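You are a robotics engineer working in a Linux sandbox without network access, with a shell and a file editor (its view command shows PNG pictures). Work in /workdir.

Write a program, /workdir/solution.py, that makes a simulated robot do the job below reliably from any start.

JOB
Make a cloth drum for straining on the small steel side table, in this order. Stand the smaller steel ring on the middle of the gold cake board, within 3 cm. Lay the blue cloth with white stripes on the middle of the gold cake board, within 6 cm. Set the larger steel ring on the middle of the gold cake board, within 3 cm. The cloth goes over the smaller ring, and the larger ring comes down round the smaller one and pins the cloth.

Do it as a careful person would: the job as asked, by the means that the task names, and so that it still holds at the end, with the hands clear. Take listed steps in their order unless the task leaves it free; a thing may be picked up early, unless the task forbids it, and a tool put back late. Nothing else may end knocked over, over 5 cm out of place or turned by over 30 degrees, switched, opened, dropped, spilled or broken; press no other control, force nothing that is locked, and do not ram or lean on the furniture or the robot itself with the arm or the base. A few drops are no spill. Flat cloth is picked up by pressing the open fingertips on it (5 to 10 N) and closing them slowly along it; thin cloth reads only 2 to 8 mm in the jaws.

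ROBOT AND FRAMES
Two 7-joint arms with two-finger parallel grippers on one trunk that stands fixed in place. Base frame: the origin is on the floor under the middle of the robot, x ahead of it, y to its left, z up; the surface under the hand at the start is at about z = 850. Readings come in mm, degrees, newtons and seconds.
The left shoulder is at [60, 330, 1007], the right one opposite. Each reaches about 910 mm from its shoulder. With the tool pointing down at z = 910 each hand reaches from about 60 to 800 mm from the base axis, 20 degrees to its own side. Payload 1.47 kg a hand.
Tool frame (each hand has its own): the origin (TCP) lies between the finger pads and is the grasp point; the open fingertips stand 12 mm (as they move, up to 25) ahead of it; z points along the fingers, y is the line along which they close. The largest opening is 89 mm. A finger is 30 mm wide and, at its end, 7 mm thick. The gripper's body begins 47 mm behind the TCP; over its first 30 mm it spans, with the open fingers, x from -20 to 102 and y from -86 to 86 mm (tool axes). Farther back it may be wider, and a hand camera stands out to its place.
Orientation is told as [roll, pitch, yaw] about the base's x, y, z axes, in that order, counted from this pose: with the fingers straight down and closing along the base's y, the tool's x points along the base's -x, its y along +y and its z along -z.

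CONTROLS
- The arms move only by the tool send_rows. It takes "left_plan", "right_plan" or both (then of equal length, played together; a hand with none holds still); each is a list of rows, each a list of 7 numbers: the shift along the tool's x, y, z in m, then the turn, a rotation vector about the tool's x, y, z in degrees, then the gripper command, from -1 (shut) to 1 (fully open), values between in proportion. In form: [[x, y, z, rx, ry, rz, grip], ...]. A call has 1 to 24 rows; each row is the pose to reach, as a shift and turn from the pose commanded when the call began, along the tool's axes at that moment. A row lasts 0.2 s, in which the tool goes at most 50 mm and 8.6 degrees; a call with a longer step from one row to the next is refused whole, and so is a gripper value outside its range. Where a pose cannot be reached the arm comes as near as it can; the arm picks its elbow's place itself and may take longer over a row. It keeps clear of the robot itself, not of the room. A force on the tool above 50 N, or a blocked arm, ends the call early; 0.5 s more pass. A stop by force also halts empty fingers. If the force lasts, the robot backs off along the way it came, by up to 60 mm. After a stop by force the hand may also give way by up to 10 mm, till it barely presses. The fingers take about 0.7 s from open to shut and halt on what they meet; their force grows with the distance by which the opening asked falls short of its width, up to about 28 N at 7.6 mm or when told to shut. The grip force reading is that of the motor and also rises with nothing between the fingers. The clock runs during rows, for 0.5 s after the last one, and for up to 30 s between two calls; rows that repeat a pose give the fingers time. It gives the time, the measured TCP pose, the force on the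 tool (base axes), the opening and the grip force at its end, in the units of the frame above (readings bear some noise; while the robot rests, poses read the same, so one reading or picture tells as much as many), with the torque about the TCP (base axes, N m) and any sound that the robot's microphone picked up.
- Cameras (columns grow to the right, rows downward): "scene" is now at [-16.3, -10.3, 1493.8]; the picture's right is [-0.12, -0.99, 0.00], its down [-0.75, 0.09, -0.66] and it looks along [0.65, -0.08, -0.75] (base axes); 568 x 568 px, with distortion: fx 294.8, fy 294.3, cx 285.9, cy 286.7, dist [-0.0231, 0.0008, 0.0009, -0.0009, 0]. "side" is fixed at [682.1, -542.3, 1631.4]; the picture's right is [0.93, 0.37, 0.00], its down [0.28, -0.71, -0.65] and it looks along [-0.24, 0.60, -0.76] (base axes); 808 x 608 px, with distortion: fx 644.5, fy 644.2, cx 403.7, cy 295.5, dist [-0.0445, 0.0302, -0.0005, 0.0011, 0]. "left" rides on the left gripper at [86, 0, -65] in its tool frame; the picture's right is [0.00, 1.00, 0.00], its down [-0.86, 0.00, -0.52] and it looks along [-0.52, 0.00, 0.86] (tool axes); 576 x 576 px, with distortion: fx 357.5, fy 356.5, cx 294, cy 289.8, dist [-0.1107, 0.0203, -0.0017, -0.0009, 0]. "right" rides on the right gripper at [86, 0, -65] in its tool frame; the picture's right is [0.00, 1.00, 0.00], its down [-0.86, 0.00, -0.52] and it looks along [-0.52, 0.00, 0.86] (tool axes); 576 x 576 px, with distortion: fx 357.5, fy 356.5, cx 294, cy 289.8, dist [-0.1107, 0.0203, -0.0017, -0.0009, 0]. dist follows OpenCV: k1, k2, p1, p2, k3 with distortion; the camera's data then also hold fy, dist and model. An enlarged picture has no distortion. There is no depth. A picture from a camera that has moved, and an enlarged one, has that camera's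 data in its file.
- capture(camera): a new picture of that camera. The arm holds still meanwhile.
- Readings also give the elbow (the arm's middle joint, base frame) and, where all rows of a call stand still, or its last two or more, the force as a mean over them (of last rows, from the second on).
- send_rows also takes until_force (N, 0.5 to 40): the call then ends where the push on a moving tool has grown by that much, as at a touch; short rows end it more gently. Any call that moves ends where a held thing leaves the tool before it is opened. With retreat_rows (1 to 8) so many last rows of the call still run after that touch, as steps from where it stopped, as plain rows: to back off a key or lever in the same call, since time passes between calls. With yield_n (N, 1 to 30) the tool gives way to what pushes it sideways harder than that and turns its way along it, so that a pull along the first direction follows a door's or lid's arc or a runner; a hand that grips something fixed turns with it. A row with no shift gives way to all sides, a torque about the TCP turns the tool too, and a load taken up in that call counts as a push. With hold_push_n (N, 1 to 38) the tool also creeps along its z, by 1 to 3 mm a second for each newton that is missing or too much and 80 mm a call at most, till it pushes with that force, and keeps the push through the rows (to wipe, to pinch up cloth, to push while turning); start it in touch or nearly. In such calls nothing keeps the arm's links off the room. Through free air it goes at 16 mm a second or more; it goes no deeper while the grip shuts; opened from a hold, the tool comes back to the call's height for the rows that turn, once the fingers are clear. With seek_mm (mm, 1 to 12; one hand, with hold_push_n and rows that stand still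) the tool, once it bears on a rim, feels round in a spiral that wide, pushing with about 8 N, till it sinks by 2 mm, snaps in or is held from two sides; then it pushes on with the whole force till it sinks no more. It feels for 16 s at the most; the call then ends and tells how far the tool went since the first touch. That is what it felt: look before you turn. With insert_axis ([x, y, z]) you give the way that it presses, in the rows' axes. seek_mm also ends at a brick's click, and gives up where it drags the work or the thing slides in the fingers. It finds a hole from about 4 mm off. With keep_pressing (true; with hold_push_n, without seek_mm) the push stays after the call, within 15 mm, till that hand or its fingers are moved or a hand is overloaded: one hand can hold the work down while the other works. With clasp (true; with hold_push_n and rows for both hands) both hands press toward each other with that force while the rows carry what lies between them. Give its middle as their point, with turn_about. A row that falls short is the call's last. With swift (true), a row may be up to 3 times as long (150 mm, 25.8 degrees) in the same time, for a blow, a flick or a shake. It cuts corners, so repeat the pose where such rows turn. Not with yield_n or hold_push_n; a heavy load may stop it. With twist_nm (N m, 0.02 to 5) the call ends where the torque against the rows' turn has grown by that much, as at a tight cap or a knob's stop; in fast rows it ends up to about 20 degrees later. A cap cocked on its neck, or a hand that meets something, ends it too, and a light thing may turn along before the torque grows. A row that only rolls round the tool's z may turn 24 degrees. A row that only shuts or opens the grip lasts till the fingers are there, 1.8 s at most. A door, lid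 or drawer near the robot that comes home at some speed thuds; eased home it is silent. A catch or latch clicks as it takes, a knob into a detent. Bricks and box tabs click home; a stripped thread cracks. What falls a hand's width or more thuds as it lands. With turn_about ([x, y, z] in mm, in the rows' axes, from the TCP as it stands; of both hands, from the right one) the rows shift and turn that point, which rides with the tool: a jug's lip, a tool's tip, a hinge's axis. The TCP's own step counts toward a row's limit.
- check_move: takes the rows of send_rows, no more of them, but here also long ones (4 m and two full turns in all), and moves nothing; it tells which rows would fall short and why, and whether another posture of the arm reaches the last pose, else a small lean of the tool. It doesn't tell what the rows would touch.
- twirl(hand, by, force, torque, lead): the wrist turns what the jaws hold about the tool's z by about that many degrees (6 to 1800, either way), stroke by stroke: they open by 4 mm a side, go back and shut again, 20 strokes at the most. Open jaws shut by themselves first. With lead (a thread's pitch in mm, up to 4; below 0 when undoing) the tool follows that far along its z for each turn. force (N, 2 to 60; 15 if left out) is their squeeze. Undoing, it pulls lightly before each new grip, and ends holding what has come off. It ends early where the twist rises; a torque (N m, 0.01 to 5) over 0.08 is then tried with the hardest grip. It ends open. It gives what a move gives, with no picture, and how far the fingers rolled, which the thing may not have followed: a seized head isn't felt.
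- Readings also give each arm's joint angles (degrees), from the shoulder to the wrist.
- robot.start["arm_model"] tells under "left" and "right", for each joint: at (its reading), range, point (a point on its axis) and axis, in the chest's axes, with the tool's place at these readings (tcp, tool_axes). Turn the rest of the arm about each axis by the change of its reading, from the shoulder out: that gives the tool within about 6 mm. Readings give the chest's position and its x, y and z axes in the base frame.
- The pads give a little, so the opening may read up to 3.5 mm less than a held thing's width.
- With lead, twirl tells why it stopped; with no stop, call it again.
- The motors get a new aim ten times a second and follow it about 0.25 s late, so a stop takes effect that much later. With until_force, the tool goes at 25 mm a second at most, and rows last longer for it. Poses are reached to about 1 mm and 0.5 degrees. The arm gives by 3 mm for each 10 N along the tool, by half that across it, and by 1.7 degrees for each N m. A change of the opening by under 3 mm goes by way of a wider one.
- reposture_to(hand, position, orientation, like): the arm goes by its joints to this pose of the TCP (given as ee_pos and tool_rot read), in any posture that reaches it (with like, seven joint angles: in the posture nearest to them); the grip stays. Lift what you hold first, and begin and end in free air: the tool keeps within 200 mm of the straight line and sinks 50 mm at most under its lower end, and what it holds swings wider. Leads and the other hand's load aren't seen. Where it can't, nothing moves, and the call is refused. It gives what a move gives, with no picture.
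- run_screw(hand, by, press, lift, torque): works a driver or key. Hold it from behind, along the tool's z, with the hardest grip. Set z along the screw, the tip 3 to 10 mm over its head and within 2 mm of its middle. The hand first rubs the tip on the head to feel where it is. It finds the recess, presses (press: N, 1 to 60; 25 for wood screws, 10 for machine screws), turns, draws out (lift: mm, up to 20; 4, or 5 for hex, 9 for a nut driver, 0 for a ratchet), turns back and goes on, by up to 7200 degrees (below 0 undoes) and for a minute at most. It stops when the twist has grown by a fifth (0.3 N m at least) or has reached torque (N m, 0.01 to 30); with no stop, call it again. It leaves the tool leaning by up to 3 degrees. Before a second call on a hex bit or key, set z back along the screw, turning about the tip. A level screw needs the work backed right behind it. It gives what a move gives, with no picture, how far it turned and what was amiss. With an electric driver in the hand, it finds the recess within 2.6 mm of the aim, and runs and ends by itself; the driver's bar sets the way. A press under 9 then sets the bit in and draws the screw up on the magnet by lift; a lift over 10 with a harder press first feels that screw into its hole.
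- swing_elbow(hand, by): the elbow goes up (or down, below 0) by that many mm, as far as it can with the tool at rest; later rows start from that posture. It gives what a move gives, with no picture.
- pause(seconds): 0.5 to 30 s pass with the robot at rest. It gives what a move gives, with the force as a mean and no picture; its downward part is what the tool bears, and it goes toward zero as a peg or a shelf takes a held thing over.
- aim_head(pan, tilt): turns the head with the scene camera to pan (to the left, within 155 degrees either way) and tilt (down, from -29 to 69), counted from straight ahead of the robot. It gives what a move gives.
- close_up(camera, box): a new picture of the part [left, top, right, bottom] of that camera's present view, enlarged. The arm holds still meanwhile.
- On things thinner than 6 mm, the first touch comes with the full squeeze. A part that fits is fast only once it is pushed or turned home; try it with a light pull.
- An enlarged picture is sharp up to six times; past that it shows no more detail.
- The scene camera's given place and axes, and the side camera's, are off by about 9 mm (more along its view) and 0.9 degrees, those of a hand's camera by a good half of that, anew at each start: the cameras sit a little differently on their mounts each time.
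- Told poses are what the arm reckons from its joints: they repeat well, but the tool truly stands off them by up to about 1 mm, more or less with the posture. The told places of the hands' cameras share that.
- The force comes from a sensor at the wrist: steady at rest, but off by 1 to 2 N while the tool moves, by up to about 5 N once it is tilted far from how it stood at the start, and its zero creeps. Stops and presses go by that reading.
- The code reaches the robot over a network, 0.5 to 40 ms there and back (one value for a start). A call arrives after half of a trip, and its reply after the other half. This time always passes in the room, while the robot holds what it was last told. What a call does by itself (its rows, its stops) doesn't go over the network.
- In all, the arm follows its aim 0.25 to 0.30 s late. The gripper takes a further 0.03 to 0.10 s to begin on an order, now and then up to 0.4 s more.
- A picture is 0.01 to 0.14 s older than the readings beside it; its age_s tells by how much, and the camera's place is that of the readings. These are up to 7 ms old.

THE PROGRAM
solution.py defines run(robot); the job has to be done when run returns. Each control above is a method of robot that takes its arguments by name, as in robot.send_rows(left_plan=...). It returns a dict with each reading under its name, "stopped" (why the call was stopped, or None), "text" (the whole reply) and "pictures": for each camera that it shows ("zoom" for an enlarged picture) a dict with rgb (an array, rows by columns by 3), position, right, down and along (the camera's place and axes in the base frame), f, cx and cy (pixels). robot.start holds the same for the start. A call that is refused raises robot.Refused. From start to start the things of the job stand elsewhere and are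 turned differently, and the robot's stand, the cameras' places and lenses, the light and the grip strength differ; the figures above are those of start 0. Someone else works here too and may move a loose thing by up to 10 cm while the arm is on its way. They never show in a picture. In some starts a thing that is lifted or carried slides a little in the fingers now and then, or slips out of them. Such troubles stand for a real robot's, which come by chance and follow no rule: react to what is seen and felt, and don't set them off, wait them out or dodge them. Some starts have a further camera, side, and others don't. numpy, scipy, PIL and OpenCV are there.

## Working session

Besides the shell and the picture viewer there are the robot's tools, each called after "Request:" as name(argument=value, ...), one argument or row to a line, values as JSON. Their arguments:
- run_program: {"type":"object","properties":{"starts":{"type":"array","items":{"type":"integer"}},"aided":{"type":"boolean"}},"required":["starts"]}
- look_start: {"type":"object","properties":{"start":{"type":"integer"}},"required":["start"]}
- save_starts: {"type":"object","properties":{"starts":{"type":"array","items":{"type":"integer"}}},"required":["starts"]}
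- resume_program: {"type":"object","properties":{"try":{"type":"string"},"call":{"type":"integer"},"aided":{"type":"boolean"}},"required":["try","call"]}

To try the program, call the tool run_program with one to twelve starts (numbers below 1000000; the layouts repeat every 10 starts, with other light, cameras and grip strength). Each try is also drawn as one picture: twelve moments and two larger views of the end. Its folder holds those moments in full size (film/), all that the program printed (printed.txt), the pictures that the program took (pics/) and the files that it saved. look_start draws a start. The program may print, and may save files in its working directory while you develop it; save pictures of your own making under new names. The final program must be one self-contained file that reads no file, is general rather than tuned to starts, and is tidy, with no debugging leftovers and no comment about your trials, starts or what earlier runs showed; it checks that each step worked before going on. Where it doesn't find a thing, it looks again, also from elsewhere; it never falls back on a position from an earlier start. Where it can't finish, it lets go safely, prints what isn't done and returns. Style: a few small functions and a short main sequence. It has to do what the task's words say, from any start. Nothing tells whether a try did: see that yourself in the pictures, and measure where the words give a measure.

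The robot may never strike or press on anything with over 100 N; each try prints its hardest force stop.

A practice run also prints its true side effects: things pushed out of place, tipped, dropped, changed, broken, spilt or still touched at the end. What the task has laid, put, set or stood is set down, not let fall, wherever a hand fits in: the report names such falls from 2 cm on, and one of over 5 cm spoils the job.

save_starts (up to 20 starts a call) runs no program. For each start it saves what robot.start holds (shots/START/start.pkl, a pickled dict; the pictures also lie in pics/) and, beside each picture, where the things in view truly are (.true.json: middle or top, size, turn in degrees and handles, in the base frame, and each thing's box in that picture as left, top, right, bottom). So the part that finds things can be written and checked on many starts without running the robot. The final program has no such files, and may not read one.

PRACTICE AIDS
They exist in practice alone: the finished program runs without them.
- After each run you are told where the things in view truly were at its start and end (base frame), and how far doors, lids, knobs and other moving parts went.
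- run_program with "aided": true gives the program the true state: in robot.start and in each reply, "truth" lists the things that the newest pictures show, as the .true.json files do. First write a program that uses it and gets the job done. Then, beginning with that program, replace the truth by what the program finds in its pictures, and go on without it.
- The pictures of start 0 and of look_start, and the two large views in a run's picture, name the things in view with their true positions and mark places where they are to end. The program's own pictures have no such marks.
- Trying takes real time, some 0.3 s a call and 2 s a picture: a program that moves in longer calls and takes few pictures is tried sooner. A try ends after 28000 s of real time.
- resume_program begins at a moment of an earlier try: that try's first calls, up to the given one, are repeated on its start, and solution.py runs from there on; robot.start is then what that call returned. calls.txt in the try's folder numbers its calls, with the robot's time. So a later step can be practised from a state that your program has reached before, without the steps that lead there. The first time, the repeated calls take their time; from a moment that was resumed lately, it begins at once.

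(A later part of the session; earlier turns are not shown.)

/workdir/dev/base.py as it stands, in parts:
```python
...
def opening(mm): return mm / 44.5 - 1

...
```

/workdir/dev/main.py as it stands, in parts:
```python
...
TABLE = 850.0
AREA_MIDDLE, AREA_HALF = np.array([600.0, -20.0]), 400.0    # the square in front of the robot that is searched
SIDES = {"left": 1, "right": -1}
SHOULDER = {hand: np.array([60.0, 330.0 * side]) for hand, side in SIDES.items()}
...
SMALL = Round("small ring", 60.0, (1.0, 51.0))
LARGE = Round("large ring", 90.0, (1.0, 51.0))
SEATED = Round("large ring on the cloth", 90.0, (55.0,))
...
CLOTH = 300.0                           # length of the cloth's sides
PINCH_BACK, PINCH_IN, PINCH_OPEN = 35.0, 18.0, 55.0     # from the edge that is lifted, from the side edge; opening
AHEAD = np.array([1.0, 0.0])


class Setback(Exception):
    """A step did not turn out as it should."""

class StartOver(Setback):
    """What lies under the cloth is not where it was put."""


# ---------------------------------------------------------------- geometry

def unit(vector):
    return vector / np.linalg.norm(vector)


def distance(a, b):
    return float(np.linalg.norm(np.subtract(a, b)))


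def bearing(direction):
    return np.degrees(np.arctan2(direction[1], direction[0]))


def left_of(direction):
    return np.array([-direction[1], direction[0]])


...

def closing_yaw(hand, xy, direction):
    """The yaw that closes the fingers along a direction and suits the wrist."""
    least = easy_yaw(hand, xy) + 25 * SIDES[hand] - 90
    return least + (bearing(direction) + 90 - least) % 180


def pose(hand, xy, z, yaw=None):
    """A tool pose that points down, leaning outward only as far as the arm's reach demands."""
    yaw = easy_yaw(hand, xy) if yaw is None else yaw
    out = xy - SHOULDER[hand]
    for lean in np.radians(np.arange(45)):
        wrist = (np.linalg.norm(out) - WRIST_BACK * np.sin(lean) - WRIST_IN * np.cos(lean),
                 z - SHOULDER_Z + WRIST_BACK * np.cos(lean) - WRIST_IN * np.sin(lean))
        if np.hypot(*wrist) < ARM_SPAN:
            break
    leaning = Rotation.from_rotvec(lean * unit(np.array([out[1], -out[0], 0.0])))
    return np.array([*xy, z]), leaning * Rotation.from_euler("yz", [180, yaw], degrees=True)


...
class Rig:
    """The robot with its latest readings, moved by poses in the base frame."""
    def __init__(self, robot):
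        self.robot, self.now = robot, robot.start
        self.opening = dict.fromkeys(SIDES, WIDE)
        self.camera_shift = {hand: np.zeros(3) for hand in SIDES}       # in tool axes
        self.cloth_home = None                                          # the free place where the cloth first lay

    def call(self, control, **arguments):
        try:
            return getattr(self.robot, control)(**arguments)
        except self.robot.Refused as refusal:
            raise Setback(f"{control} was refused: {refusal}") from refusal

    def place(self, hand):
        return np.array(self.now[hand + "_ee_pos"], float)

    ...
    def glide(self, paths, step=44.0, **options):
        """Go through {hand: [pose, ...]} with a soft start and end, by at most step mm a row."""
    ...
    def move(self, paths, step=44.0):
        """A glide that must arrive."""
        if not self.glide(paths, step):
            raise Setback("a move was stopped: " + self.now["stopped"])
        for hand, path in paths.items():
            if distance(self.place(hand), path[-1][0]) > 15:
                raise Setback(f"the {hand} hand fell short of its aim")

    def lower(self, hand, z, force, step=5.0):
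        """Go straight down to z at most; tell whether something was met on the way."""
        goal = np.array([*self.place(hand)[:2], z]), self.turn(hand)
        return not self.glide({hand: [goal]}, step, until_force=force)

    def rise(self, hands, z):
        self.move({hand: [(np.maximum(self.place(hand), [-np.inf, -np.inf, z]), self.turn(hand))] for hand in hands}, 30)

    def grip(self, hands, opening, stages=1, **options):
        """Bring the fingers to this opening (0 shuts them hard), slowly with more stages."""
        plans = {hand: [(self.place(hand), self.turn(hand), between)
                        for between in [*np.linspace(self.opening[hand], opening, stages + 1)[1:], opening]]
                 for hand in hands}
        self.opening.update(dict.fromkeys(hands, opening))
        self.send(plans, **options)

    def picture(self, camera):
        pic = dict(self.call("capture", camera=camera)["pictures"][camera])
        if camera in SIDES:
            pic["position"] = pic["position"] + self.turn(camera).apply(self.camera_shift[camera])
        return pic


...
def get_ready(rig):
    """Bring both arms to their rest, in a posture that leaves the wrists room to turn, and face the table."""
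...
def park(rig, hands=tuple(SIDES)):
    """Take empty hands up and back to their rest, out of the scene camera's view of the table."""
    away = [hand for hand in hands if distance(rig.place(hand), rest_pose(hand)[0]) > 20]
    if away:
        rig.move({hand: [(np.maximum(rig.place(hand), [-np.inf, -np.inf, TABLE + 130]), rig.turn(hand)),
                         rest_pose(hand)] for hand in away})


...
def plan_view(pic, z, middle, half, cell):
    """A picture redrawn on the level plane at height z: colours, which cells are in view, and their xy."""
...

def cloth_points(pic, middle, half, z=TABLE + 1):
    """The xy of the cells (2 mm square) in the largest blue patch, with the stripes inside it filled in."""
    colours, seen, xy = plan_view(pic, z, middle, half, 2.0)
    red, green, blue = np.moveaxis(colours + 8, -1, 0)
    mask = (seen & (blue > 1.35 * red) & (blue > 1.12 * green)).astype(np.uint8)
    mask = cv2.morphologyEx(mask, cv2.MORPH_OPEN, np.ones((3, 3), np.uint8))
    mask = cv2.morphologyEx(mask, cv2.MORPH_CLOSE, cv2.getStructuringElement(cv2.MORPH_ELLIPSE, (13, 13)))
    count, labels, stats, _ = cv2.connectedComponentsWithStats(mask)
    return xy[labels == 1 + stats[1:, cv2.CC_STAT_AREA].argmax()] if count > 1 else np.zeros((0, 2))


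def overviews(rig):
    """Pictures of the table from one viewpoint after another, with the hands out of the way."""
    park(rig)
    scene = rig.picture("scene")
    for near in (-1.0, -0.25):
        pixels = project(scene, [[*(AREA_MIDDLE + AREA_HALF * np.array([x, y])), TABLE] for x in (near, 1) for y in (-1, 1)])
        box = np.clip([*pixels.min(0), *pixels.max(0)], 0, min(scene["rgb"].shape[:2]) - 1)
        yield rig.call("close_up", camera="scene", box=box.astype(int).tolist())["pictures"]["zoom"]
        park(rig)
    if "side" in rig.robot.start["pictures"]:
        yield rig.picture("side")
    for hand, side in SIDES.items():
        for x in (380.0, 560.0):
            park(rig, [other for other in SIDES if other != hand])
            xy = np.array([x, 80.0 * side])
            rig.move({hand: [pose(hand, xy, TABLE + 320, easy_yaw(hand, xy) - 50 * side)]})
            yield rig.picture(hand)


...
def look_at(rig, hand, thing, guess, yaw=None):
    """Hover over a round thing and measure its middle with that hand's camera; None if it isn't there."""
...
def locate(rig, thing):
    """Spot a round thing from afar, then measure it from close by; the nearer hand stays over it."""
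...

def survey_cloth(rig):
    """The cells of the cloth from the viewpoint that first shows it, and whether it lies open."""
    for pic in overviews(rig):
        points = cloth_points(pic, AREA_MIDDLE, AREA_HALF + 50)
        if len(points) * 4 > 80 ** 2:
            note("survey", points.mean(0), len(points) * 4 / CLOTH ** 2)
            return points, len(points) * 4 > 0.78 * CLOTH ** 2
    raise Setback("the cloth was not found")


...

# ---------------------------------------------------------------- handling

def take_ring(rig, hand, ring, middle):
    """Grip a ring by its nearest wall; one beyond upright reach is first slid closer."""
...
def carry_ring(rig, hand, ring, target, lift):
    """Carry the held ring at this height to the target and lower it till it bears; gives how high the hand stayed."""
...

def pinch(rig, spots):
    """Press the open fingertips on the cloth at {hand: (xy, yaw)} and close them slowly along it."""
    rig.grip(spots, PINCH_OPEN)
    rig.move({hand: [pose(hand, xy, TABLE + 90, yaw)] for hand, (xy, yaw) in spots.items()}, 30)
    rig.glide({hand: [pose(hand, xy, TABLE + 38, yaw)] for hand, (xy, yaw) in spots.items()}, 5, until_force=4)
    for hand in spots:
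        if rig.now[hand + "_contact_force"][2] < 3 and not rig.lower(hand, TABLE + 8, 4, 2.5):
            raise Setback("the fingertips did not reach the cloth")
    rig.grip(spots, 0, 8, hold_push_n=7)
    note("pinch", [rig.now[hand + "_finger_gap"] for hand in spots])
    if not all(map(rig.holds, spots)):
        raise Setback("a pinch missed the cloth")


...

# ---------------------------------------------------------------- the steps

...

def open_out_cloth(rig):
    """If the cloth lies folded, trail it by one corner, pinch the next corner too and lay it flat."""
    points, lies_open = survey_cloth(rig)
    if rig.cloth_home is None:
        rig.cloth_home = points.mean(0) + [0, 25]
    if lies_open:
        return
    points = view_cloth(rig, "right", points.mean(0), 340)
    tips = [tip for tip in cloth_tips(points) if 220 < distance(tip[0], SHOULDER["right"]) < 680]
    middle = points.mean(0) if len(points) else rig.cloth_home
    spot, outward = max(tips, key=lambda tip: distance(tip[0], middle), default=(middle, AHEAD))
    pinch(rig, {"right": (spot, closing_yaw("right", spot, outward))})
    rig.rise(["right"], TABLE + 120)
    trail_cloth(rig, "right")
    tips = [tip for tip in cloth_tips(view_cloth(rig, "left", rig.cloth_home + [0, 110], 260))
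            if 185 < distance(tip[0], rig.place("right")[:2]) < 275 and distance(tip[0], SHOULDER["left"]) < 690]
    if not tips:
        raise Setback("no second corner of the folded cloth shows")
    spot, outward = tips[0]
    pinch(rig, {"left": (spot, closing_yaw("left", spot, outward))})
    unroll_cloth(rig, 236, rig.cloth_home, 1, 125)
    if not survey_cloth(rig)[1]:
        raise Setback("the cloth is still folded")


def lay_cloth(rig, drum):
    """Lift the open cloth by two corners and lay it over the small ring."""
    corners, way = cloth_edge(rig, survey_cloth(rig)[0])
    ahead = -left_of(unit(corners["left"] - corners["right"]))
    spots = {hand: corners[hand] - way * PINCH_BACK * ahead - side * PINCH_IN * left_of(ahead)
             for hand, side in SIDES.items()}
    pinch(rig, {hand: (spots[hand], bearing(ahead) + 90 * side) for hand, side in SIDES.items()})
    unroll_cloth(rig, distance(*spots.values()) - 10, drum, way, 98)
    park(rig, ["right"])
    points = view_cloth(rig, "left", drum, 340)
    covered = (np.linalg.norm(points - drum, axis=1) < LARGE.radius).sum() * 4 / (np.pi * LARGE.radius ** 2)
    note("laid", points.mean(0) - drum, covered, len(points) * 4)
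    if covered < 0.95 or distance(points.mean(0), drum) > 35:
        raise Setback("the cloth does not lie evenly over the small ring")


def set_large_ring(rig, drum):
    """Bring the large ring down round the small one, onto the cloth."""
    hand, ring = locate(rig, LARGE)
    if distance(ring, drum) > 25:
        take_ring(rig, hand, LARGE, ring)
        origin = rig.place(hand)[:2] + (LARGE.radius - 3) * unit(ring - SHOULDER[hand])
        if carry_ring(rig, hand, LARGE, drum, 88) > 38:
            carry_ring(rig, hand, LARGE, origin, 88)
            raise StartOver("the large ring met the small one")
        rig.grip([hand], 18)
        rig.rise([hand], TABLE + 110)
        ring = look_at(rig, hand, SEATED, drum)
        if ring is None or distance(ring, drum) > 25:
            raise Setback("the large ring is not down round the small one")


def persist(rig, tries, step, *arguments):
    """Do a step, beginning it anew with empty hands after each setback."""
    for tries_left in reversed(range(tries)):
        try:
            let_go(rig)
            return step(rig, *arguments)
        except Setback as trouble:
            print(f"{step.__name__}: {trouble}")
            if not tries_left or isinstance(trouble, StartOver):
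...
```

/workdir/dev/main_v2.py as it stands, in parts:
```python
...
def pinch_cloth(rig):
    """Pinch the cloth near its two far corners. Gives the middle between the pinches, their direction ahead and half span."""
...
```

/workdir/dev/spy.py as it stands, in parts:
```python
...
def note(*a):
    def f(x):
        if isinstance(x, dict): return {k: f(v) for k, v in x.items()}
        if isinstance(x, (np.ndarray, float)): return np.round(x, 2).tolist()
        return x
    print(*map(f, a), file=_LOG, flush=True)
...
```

```bash
cd /workdir/dev && cp main.py main_v3.py && python - <<'E'
import re
s = open('main.py').read()
def cut(start, end):
    global s
    i = s.index(start); j = s.index(end, i)
    s = s[:i] + s[j:]
def swap(start, end, new):
    global s
    i = s.index(start); j = s.index(end, i) if end else len(s)
    s = s[:i] + new + s[j:]
cut('class StartOver', '# ---------------------------------------------------------------- geometry')
cut('def closing_yaw', 'def pose(')
cut('        self.cloth_home = None', '\n    def call')
swap('def cloth_points', 'def overviews', '''def cloth_outline(pic, middle, half):
    """The convex outline (xy) of the largest blue patch with the stripes inside it; None if there is no big one."""
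    colours, seen, xy = plan_view(pic, TABLE + 1, middle, half, 2.0)
    red, green, blue = np.moveaxis(colours + 8, -1, 0)
    mask = (seen & (blue > 1.35 * red) & (blue > 1.12 * green)).astype(np.uint8)
    mask = cv2.morphologyEx(mask, cv2.MORPH_OPEN, np.ones((3, 3), np.uint8))
    mask = cv2.morphologyEx(mask, cv2.MORPH_CLOSE, cv2.getStructuringElement(cv2.MORPH_ELLIPSE, (13, 13)))
    count, labels, stats, _ = cv2.connectedComponentsWithStats(mask)
    areas = stats[1:, cv2.CC_STAT_AREA]
    if count < 2 or areas.max() < 600:
        return None
    return cv2.convexHull(xy[labels == 1 + areas.argmax()].astype(np.float32))[:, 0]


''')
swap('def survey_cloth', '# ---------------------------------------------------------------- handling', '''def spot_cloth(rig):
    """The outline of the cloth from the first viewpoint that shows it spread out."""
    for pic in overviews(rig):
        outline = cloth_outline(pic, AREA_MIDDLE, AREA_HALF + 50)
        note("survey", outline is not None and cv2.contourArea(outline) / CLOTH ** 2)
        if outline is not None and cv2.contourArea(outline) > 0.6 * CLOTH ** 2:
            return outline
    raise Setback("the cloth was nowhere seen spread out")


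def locate_cloth_edge(rig):
    """The corners {hand: xy} of the cloth's far edge (way 1) or, if that is out of reach, its near edge (way -1)."""
    outline = spot_cloth(rig)
    slant = np.radians((cv2.minAreaRect(outline)[2] + 45) % 90 - 45)
    ahead = np.array([np.cos(slant), np.sin(slant)])
    for way in (1, -1):
        outward = {hand: way * ahead + side * left_of(ahead) for hand, side in SIDES.items()}
        guess = {hand: outline[(outline @ outward[hand]).argmax()] for hand in SIDES}
        if all(distance(guess[hand], SHOULDER[hand]) < 665 for hand in SIDES):
            break
    rig.move({hand: [pose(hand, guess[hand] - 10 * outward[hand], TABLE + 140, bearing(ahead) + 90 * side)]
              for hand, side in SIDES.items()})
    corners = {}
    for hand in SIDES:
        near = cloth_outline(rig.picture(hand), guess[hand], 130)
        corners[hand] = None if near is None else near[(near @ outward[hand]).argmax()]
        if near is None or distance(corners[hand], guess[hand]) > 70:
            raise Setback("a corner of the cloth was not where it had been seen")
    note("corners", way, guess, corners)
    return corners, way


''')
swap('def pinch(', '# ---------------------------------------------------------------- the steps', '''def pinch_cloth(rig, spots, ahead):
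    """Press the open fingertips on the cloth at {hand: xy} and close them slowly along it, in the direction ahead."""
    def above(height):
        return {hand: [pose(hand, spots[hand], TABLE + height, bearing(ahead) + 90 * side)]
                for hand, side in SIDES.items()}

    rig.grip(SIDES, PINCH_OPEN)
    rig.move(above(90), 30)
    rig.glide(above(38), 5, until_force=4)
    for hand in SIDES:
        if rig.now[hand + "_contact_force"][2] < 3 and not rig.lower(hand, TABLE + 8, 4, 2.5):
            raise Setback("the fingertips did not reach the cloth")
    rig.grip(SIDES, 0, 8, hold_push_n=7)
    note("pinch", [rig.now[hand + "_finger_gap"] for hand in spots])
    if not all(map(rig.holds, SIDES)):
        raise Setback("a pinch missed the cloth")


def carry_cloth(rig, span, stations, step):
    """Move both pinches, span apart, through stations (their middle, the direction ahead, height over the table)."""
    rig.move({hand: [pose(hand, middle + side * span / 2 * left_of(ahead), TABLE + height, bearing(ahead) + 90 * side)
                     for middle, ahead, height in stations] for hand, side in SIDES.items()}, step)
    if not all(map(rig.holds, SIDES)):
        raise Setback("the cloth slipped out of the fingers")


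def drape_cloth(rig, target, way):
    """Hang the cloth from both pinches and draw it down over the target, going ahead (way 1) or back (way -1)."""
    left, right = (rig.place(hand)[:2] for hand in SIDES)
    held, ahead, span = (left + right) / 2, -left_of(unit(left - right)), distance(left, right) - PINCH_SLACK
    hang = np.array([min(held[0], 400.0), held[1]])
    try:
        carry_cloth(rig, span, [(held, ahead, 70), (0.4 * held + 0.6 * hang, AHEAD, 240), (hang, AHEAD, 340)], 25)
        carry_cloth(rig, span, [(target - 145 * way * AHEAD, AHEAD, 340)], 25)
    except Setback:
        height = rig.place("left")[2] - TABLE
        with suppress(Setback):
            carry_cloth(rig, span, [(held - 0.55 * height * way * ahead, ahead, height), (held, ahead, 38)], 18)
        raise
    carry_cloth(rig, span, [(target + x * way * AHEAD, AHEAD, height) for x, height in DRAPE], 18)
    rig.grip(SIDES, 40, 2)
    rig.rise(SIDES, TABLE + 130)


def let_go(rig):
    """Set down whatever is held, open the fingers and withdraw both hands."""
    for hand in filter(rig.holds, SIDES):
        rig.lower(hand, TABLE + 35, 4)
    shut = [hand for hand in SIDES if rig.opening[hand] == 0]
    if shut:
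        rig.grip(shut, 24)
    park(rig)


''')
swap('def open_out_cloth', None, '''def lay_cloth(rig, drum):
    """Lift the cloth by two corners and lay it over the small ring."""
    corners, way = locate_cloth_edge(rig)
    ahead = -left_of(unit(corners["left"] - corners["right"]))
    pinch_cloth(rig, {hand: corners[hand] - way * PINCH_BACK * ahead - side * PINCH_IN * left_of(ahead)
                      for hand, side in SIDES.items()}, ahead)
    drape_cloth(rig, drum, way)
    park(rig, ["right"])
    rig.move({"left": [pose("left", drum - [0, 35], TABLE + 340, 90)]})
    outline = cloth_outline(rig.picture("left"), drum, 260)
    note("laid", cv2.minAreaRect(outline)[0] - drum, cv2.pointPolygonTest(outline, drum.tolist(), True), cv2.contourArea(outline) / CLOTH ** 2)
    if (outline is None or distance(cv2.minAreaRect(outline)[0], drum) > 40
            or cv2.pointPolygonTest(outline, drum.tolist(), True) < LARGE.radius):
        raise Setback("the cloth does not lie evenly over the small ring")


def set_large_ring(rig, drum):
    """Bring the large ring down round the small one, onto the cloth."""
    hand, ring = locate(rig, LARGE)
    if distance(ring, drum) > 25:
        take_ring(rig, hand, LARGE, ring)
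        origin = rig.place(hand)[:2] + (LARGE.radius - 3) * unit(ring - SHOULDER[hand])
        if carry_ring(rig, hand, LARGE, drum, 88) > 38:
            carry_ring(rig, hand, LARGE, origin, 88)
            raise Setback("the large ring met the small one")
        rig.grip([hand], 18)
        rig.rise([hand], TABLE + 110)
        ring = look_at(rig, hand, SEATED, drum)
        if ring is None or distance(ring, drum) > 25:
            raise Setback("the large ring is not down round the small one")


def persist(rig, step, *arguments):
    """Do a step, beginning it anew with empty hands after each setback."""
    for _ in range(TRIES):
        try:
            let_go(rig)
            return step(rig, *arguments)
        except Setback as trouble:
            print(f"{step.__name__}: {trouble}")
    raise Setback(f"{step.__name__} failed {TRIES} times; it and the steps after it are not done")


def run(robot):
    rig = Rig(robot)
    try:
        get_ready(rig)
        persist(rig, true_up_cameras)
        drum = persist(rig, stand_small_ring)
        persist(rig, lay_cloth, drum)
        persist(rig, set_large_ring, drum)
    except Setback as trouble:
        print(f"The drum is not finished: {trouble}")
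    with suppress(Setback):
        let_go(rig)
''')
s = s.replace('''AHEAD = np.array([1.0, 0.0])
''', '''PINCH_SLACK = 10.0                      # the hands come this much closer, so that the cloth is never taut
DRAPE = ((-135, 275), (-50, 215), (33, 140), (83, 80), (98, 38))    # the pinches' way: past the ring's middle, height
AHEAD = np.array([1.0, 0.0])
TRIES = 6
''')
open('main.py','w').write(s)
E
cat > x7.py <<'E'

_drape = drape_cloth
_n = [0]
def drape_cloth(rig, target, way):
    _n[0] += 1
    k = int(rig.robot.start["left_ee_pos"][0] * 10) % 4
    off = [(55, 0), (0, -60), (40, 40), (-30, -50)][k] if _n[0] == 1 else (0, 0)
    note("FORCED", off)
    _drape(rig, target + off, way)
E
cat main.py spy.py x7.py > ../solution.py; wc -l main.py; python -m pyflakes main.py 2>/dev/null | grep -v note
```

```text
518 main.py
```

Request:
run_program(
  starts=[60,61,62,63,64,65],
  aided=true,
)

```text
start 60: the program ran to its end; ended at 242 s after 136 calls; force stops 0; side effects: none; picture: runs/018_start60/film.png
truly, at the start (base frame, mm): second smallest mousse ring middle [680.0, 130.0, 875.0], turned -90.0 degrees; gold cake board face top [465.0, 131.0, 853.0], turned 16.0 degrees; dish cloth middle [451.0, -176.0, 851.0], its own corners [[290.0, -23.0, 851.0], [298.0, -326.0, 851.0], [602.0, -323.0, 851.0], [594.0, -21.0, 851.0]], 100% lying open; largest mousse ring middle [757.0, -65.0, 875.0], turned 106.0 degrees; gold cake board middle [465.0, 131.0, 851.0], turned 16.0 degrees
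truly, at the end (base frame, mm): second smallest mousse ring middle [465.0, 96.0, 879.0], turned -124.0 degrees; gold cake board face top [465.0, 131.0, 853.0], turned 16.0 degrees; dish cloth middle [482.0, 149.0, 871.0], its own corners [[381.0, 321.0, 855.0], [393.0, 61.0, 905.0], [485.0, 50.0, 854.0], [604.0, 177.0, 853.0]], 50% lying open; largest mousse ring middle [757.0, -65.0, 875.0], turned 106.0 degrees; griddle dial middle [257.0, 631.0, 817.0], turned to 0.0 degrees (shut 0.0, open 260.0); gold cake board middle [465.0, 131.0, 851.0], turned 16.0 degrees
truly, parts that move: griddle dial turns from 0 (shut) to 260 (open) degrees: 0 at the start, 0 to 0 on the way, 0 at the end
lay_cloth: the cloth does not lie evenly over the small ring
lay_cloth: a move was stopped: stopped in row 12 (right hand): the held thing left the tool; the commanded pose is now the measured one
lay_cloth: the cloth was nowhere seen spread out
lay_cloth: the cloth was nowhere seen spread out
lay_cloth: the cloth was nowhere seen spread out
lay_cloth: the cloth was nowhere seen spread out
The drum is not finished: lay_cloth failed 6 times; it and the steps after it are not done

start 61: the program ran to its end; ended at 162 s after 78 calls; force stops 0; side effects: none; picture: runs/018_start61/film.png
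truly, at the start (base frame, mm): second smallest mousse ring middle [723.0, 57.0, 875.0], turned 99.0 degrees; gold cake board face top [462.0, 90.0, 853.0], turned -158.0 degrees; dish cloth middle [501.0, -226.0, 851.0], its own corners [[340.0, -73.0, 851.0], [348.0, -376.0, 851.0], [652.0, -373.0, 851.0], [644.0, -71.0, 851.0]], 100% lying open; largest mousse ring middle [860.0, -157.0, 875.0], turned -144.0 degrees; gold cake board middle [462.0, 90.0, 851.0], turned -158.0 degrees
truly, at the end (base frame, mm): second smallest mousse ring middle [463.0, 85.0, 878.0], turned 87.0 degrees; gold cake board face top [462.0, 90.0, 853.0], turned -158.0 degrees; dish cloth middle [473.0, 114.0, 868.0], its own corners [[409.0, 267.0, 852.0], [377.0, -14.0, 857.0], [558.0, -38.0, 851.0], [599.0, 243.0, 851.0]], 63% lying open; largest mousse ring middle [462.0, 87.0, 880.0], turned -111.0 degrees; griddle dial middle [307.0, 581.0, 817.0], turned to 0.0 degrees (shut 0.0, open 260.0)
truly, parts that move: griddle dial turns from 0 (shut) to 260 (open) degrees: 0 at the start, 0 to 0 on the way, 0 at the end

start 62: the program ran to its end; ended at 233 s after 113 calls; force stops 0; side effects: none; picture: runs/018_start62/film.png
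truly, at the start (base frame, mm): second smallest mousse ring middle [623.0, 127.0, 875.0], turned -73.0 degrees; gold cake board face top [375.0, 125.0, 853.0], turned 175.0 degrees; dish cloth middle [451.0, -176.0, 851.0], its own corners [[290.0, -23.0, 851.0], [298.0, -326.0, 851.0], [602.0, -323.0, 851.0], [594.0, -21.0, 851.0]], 100% lying open; largest mousse ring middle [795.0, -180.0, 875.0], turned -171.0 degrees; gold cake board middle [375.0, 125.0, 851.0], turned 175.0 degrees
truly, at the end (base frame, mm): second smallest mousse ring middle [376.0, 126.0, 878.0], turned -89.0 degrees; gold cake board face top [375.0, 125.0, 853.0], turned 175.0 degrees; dish cloth middle [384.0, 144.0, 869.0], its own corners [[325.0, 284.0, 851.0], [264.0, 25.0, 851.0], [449.0, -7.0, 855.0], [461.0, 276.0, 853.0]], 57% lying open; largest mousse ring middle [376.0, 131.0, 881.0], turned -126.0 degrees; griddle dial middle [257.0, 631.0, 817.0], turned to 0.0 degrees (shut 0.0, open 260.0); gold cake board middle [375.0, 125.0, 851.0], turned 175.0 degrees
truly, parts that move: griddle dial turns from 0 (shut) to 260 (open) degrees: 0 at the start, 0 to 0 on the way, 0 at the end
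stand_small_ring: the fingers missed the small ring
lay_cloth: the cloth does not lie evenly over the small ring

start 63: the program ran to its end; ended at 209 s after 97 calls; force stops 0; side effects: none; picture: runs/018_start63/film.png
truly, at the start (base frame, mm): second smallest mousse ring middle [686.0, 78.0, 875.0], turned -74.0 degrees; gold cake board face top [406.0, 144.0, 853.0], turned 74.0 degrees; dish cloth middle [451.0, -176.0, 851.0], its own corners [[290.0, -23.0, 851.0], [298.0, -326.0, 851.0], [602.0, -323.0, 851.0], [594.0, -21.0, 851.0]], 100% lying open; largest mousse ring middle [748.0, -232.0, 875.0], turned -140.0 degrees; griddle dial middle [257.0, 631.0, 817.0], turned to 0.0 degrees (shut 0.0, open 260.0); gold cake board middle [406.0, 144.0, 851.0], turned 74.0 degrees
truly, at the end (base frame, mm): second smallest mousse ring middle [409.0, 147.0, 878.0], turned -80.0 degrees; gold cake board face top [406.0, 144.0, 853.0], turned 74.0 degrees; dish cloth middle [429.0, 166.0, 869.0], its own corners [[324.0, 319.0, 851.0], [286.0, 89.0, 854.0], [504.0, 7.0, 851.0], [519.0, 293.0, 851.0]], 61% lying open; largest mousse ring middle [408.0, 150.0, 880.0], turned -93.0 degrees; griddle dial middle [257.0, 631.0, 817.0], turned to 0.0 degrees (shut 0.0, open 260.0); gold cake board middle [406.0, 144.0, 851.0], turned 74.0 degrees
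truly, parts that move: griddle dial turns from 0 (shut) to 260 (open) degrees: 0 at the start, 0 to 0 on the way, 0 at the end
lay_cloth: the cloth does not lie evenly over the small ring

start 64: the program ran to its end; ended at 239 s after 112 calls; force stops 0; side effects: none; picture: runs/018_start64/film.png
truly, at the start (base frame, mm): second smallest mousse ring middle [675.0, 108.0, 875.0], turned -110.0 degrees; gold cake board face top [362.0, 134.0, 853.0], turned -91.0 degrees; dish cloth middle [451.0, -176.0, 851.0], its own corners [[290.0, -23.0, 851.0], [298.0, -326.0, 851.0], [602.0, -323.0, 851.0], [594.0, -21.0, 851.0]], 100% lying open; largest mousse ring middle [773.0, -104.0, 875.0], turned 31.0 degrees; gold cake board middle [362.0, 134.0, 851.0], turned -91.0 degrees
truly, at the end (base frame, mm): second smallest mousse ring middle [375.0, 131.0, 878.0], turned -120.0 degrees; gold cake board face top [362.0, 134.0, 853.0], turned -91.0 degrees; dish cloth middle [397.0, 155.0, 870.0], its own corners [[356.0, 273.0, 852.0], [346.0, 49.0, 854.0], [479.0, 8.0, 852.0], [474.0, 284.0, 856.0]], 52% lying open; largest mousse ring middle [371.0, 139.0, 880.0], turned 68.0 degrees; griddle dial middle [257.0, 631.0, 817.0], turned to 0.0 degrees (shut 0.0, open 260.0); gold cake board middle [362.0, 134.0, 851.0], turned -91.0 degrees
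truly, parts that move: griddle dial turns from 0 (shut) to 260 (open) degrees: 0 at the start, 0 to 0 on the way, 0 at the end
lay_cloth: the cloth does not lie evenly over the small ring
lay_cloth: a pinch missed the cloth

start 65: the program ran to its end; ended at 283 s after 148 calls; force stops 0; side effects: none; picture: runs/018_start65/film.png
truly, at the start (base frame, mm): second smallest mousse ring middle [585.0, 65.0, 875.0], turned 179.0 degrees; gold cake board face top [348.0, 130.0, 853.0], turned -95.0 degrees; dish cloth middle [401.0, -176.0, 851.0], its own corners [[240.0, -23.0, 851.0], [248.0, -326.0, 851.0], [552.0, -323.0, 851.0], [544.0, -21.0, 851.0]], 100% lying open; largest mousse ring middle [816.0, -219.0, 875.0], turned -131.0 degrees; gold cake board middle [348.0, 130.0, 851.0], turned -95.0 degrees
truly, at the end (base frame, mm): second smallest mousse ring middle [348.0, 129.0, 878.0], turned 175.0 degrees; dish cloth middle [396.0, 150.0, 873.0], its own corners [[293.0, 310.0, 851.0], [270.0, 43.0, 854.0], [472.0, -4.0, 851.0], [440.0, 281.0, 866.0]], 54% lying open; largest mousse ring middle [816.0, -219.0, 875.0], turned -131.0 degrees; griddle dial middle [207.0, 631.0, 817.0], turned to 0.0 degrees (shut 0.0, open 260.0); gold cake board middle [348.0, 130.0, 851.0], turned -95.0 degrees
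truly, parts that move: griddle dial turns from 0 (shut) to 260 (open) degrees: 0 at the start, 0 to 0 on the way, 0 at the end
lay_cloth: the cloth does not lie evenly over the small ring
lay_cloth: the cloth does not lie evenly over the small ring
lay_cloth: the cloth does not lie evenly over the small ring
lay_cloth: the cloth was nowhere seen spread out
lay_cloth: the cloth was nowhere seen spread out
lay_cloth: the cloth was nowhere seen spread out
The drum is not finished: lay_cloth failed 6 times; it and the steps after it are not done
```

```bash
cd /workdir/dev && for d in ../runs/018_*; do echo $d; grep -E "^(FORCED|laid|survey|corners|pinch|bears)" $d/log.txt | cut -c1-150; done
```

```text
../runs/018_start60
bears 3.3 5.6 [0.3, -0.4, -0.1]
survey 1.03
corners 1 {'left': [618.0, -30.0], 'right': [628.0, -318.0]} {'left': [594.0, -36.0], 'right': [602.0, -322.0]}
pinch [2.4, 8.0]
FORCED (40, 40)
laid [37.87, 45.82] 78.69 0.79
survey 0.82
corners -1 {'left': [398.0, 326.0], 'right': [412.0, 80.0]} {'left': [380.0, 312.0], 'right': [372.0, 88.0]}
pinch [2.4, 5.6]
FORCED (0, 0)
survey 0.46
survey 0.46
survey 0.58
survey 0.46
survey 0.46
survey 0.39
survey 0.25
survey 0.46
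survey 0.46
survey 0.58
survey 0.46
survey 0.46
survey 0.38
survey 0.25
survey 0.46
survey 0.46
survey 0.58
survey 0.46
survey 0.47
survey 0.38
survey 0.25
survey 0.46
survey 0.46
survey 0.58
survey 0.46
survey 0.47
survey 0.39
survey 0.25
../runs/018_start61
bears 2.9 5.8 [0.2, 0.0, 0.0]
survey 1.0
corners -1 {'left': [358.0, -90.0], 'right': [364.0, -374.0]} {'left': [344.0, -88.0], 'right': [350.0, -374.0]}
pinch [2.9, 2.6]
FORCED (40, 40)
laid [23.4, 24.47] 90.0 0.7
bears 4.5 6.1 [-0.3, 0.1, 0.1]
../runs/018_start62
bears 3.7 4.3 [0.2, -0.1, 0.3]
survey 1.0
corners -1 {'left': [308.0, -42.0], 'right': [312.0, -328.0]} {'left': [294.0, -36.0], 'right': [302.0, -322.0]}
pinch [7.9, 7.9]
FORCED (55, 0)
laid [55.21, -5.71] 71.43 0.68
survey 0.73
corners 1 {'left': [546.0, 248.0], 'right': [568.0, -30.0]} {'left': [526.0, 256.0], 'right': [556.0, -22.0]}
pinch [2.4, 7.9]
FORCED (0, 0)
laid [0.0, 16.0] 109.54 0.64
bears 5.9 6.0 [0.1, -0.1, -0.1]
../runs/018_start63
bears 3.1 5.1 [-0.3, -0.3, 0.4]
survey 0.92
corners 1 {'left': [568.0, -32.0], 'right': [570.0, -306.0]} {'left': [594.0, -36.0], 'right': [602.0, -320.0]}
pinch [2.4, 8.1]
FORCED (40, 40)
laid [35.97, 37.6] 81.54 0.72
survey 0.68
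corners 1 {'left': [548.0, 322.0], 'right': [542.0, 52.0]} {'left': [574.0, 326.0], 'right': [570.0, 48.0]}
pinch [3.3, 8.4]
FORCED (0, 0)
laid [8.16, 14.67] 116.46 0.68
bears 5.2 3.3 [0.1, 0.3, 0.1]
../runs/018_start64
bears 2.9 6.1 [-0.1, -0.2, 0.2]
survey 1.01
corners 1 {'left': [594.0, -24.0], 'right': [606.0, -312.0]} {'left': [594.0, -34.0], 'right': [602.0, -324.0]}
pinch [2.4, 8.5]
FORCED (-30, -50)
laid [-29.43, -39.8] 90.81 0.72
survey 0.77
corners 1 {'left': [446.0, 244.0], 'right': [452.0, -34.0]} {'left': [446.0, 228.0], 'right': [444.0, -56.0]}
pinch [8.2, 0.0]
survey 0.73
corners 1 {'left': [438.0, 246.0], 'right': [446.0, -20.0]} {'left': [442.0, 234.0], 'right': [448.0, -34.0]}
pinch [8.2, 3.1]
FORCED (0, 0)
laid [15.37, 11.41] 95.12 0.62
bears 14.4 2.7 [-0.1, 0.0, -0.3]
../runs/018_start65
bears 11.0 5.2 [0.0, -0.3, 0.6]
survey 0.93
corners 1 {'left': [528.0, -26.0], 'right': [536.0, -302.0]} {'left': [544.0, -32.0], 'right': [552.0, -322.0]}
pinch [3.2, 8.4]
FORCED (0, -60)
laid [4.3, -45.81] 93.45 0.77
survey 0.73
corners 1 {'left': [454.0, 214.0], 'right': [454.0, -56.0]} {'left': [454.0, 218.0], 'right': [472.0, -68.0]}
pinch [6.7, 3.2]
FORCED (0, 0)
laid [26.54, 18.29] 84.81 0.61
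survey 0.55
survey 0.55
survey 0.56
survey 0.61
corners 1 {'left': [470.0, 272.0], 'right': [464.0, 0.0]} {'left': [462.0, 266.0], 'right': [464.0, 0.0]}
pinch [7.5, 4.3]
FORCED (0, 0)
laid [27.6, 14.82] 85.7 0.6
survey 0.52
survey 0.53
survey 0.58
survey 0.6
survey 0.23
survey 0.45
survey 0.03
survey 0.52
survey 0.53
survey 0.57
survey 0.6
survey 0.23
survey 0.46
survey 0.03
survey 0.52
survey 0.53
survey 0.57
survey 0.6
survey 0.24
survey 0.45
survey 0.03
```

```bash
cd /workdir/dev && python - <<'E'
s = open('main.py').read()
s = s.replace('''drum) > 40
            or cv2.pointPolygonTest(outline, drum.tolist(), True) < LARGE.radius):''', '''drum) > 50
            or cv2.pointPolygonTest(outline, drum.tolist(), True) < SMALL.radius + 12):''').replace("TRIES = 6", "TRIES = 5")
open('main.py','w').write(s)
E
cat > build.sh <<'E'
#!/bin/sh
cd /workdir/dev && grep -v '^ *note(' main.py > ../solution.py && python -c "import ast;ast.parse(open('../solution.py').read())" && grep -c note ../solution.py; wc -l ../solution.py
E
chmod +x build.sh; ./build.sh
```

```text
0
511 ../solution.py
```

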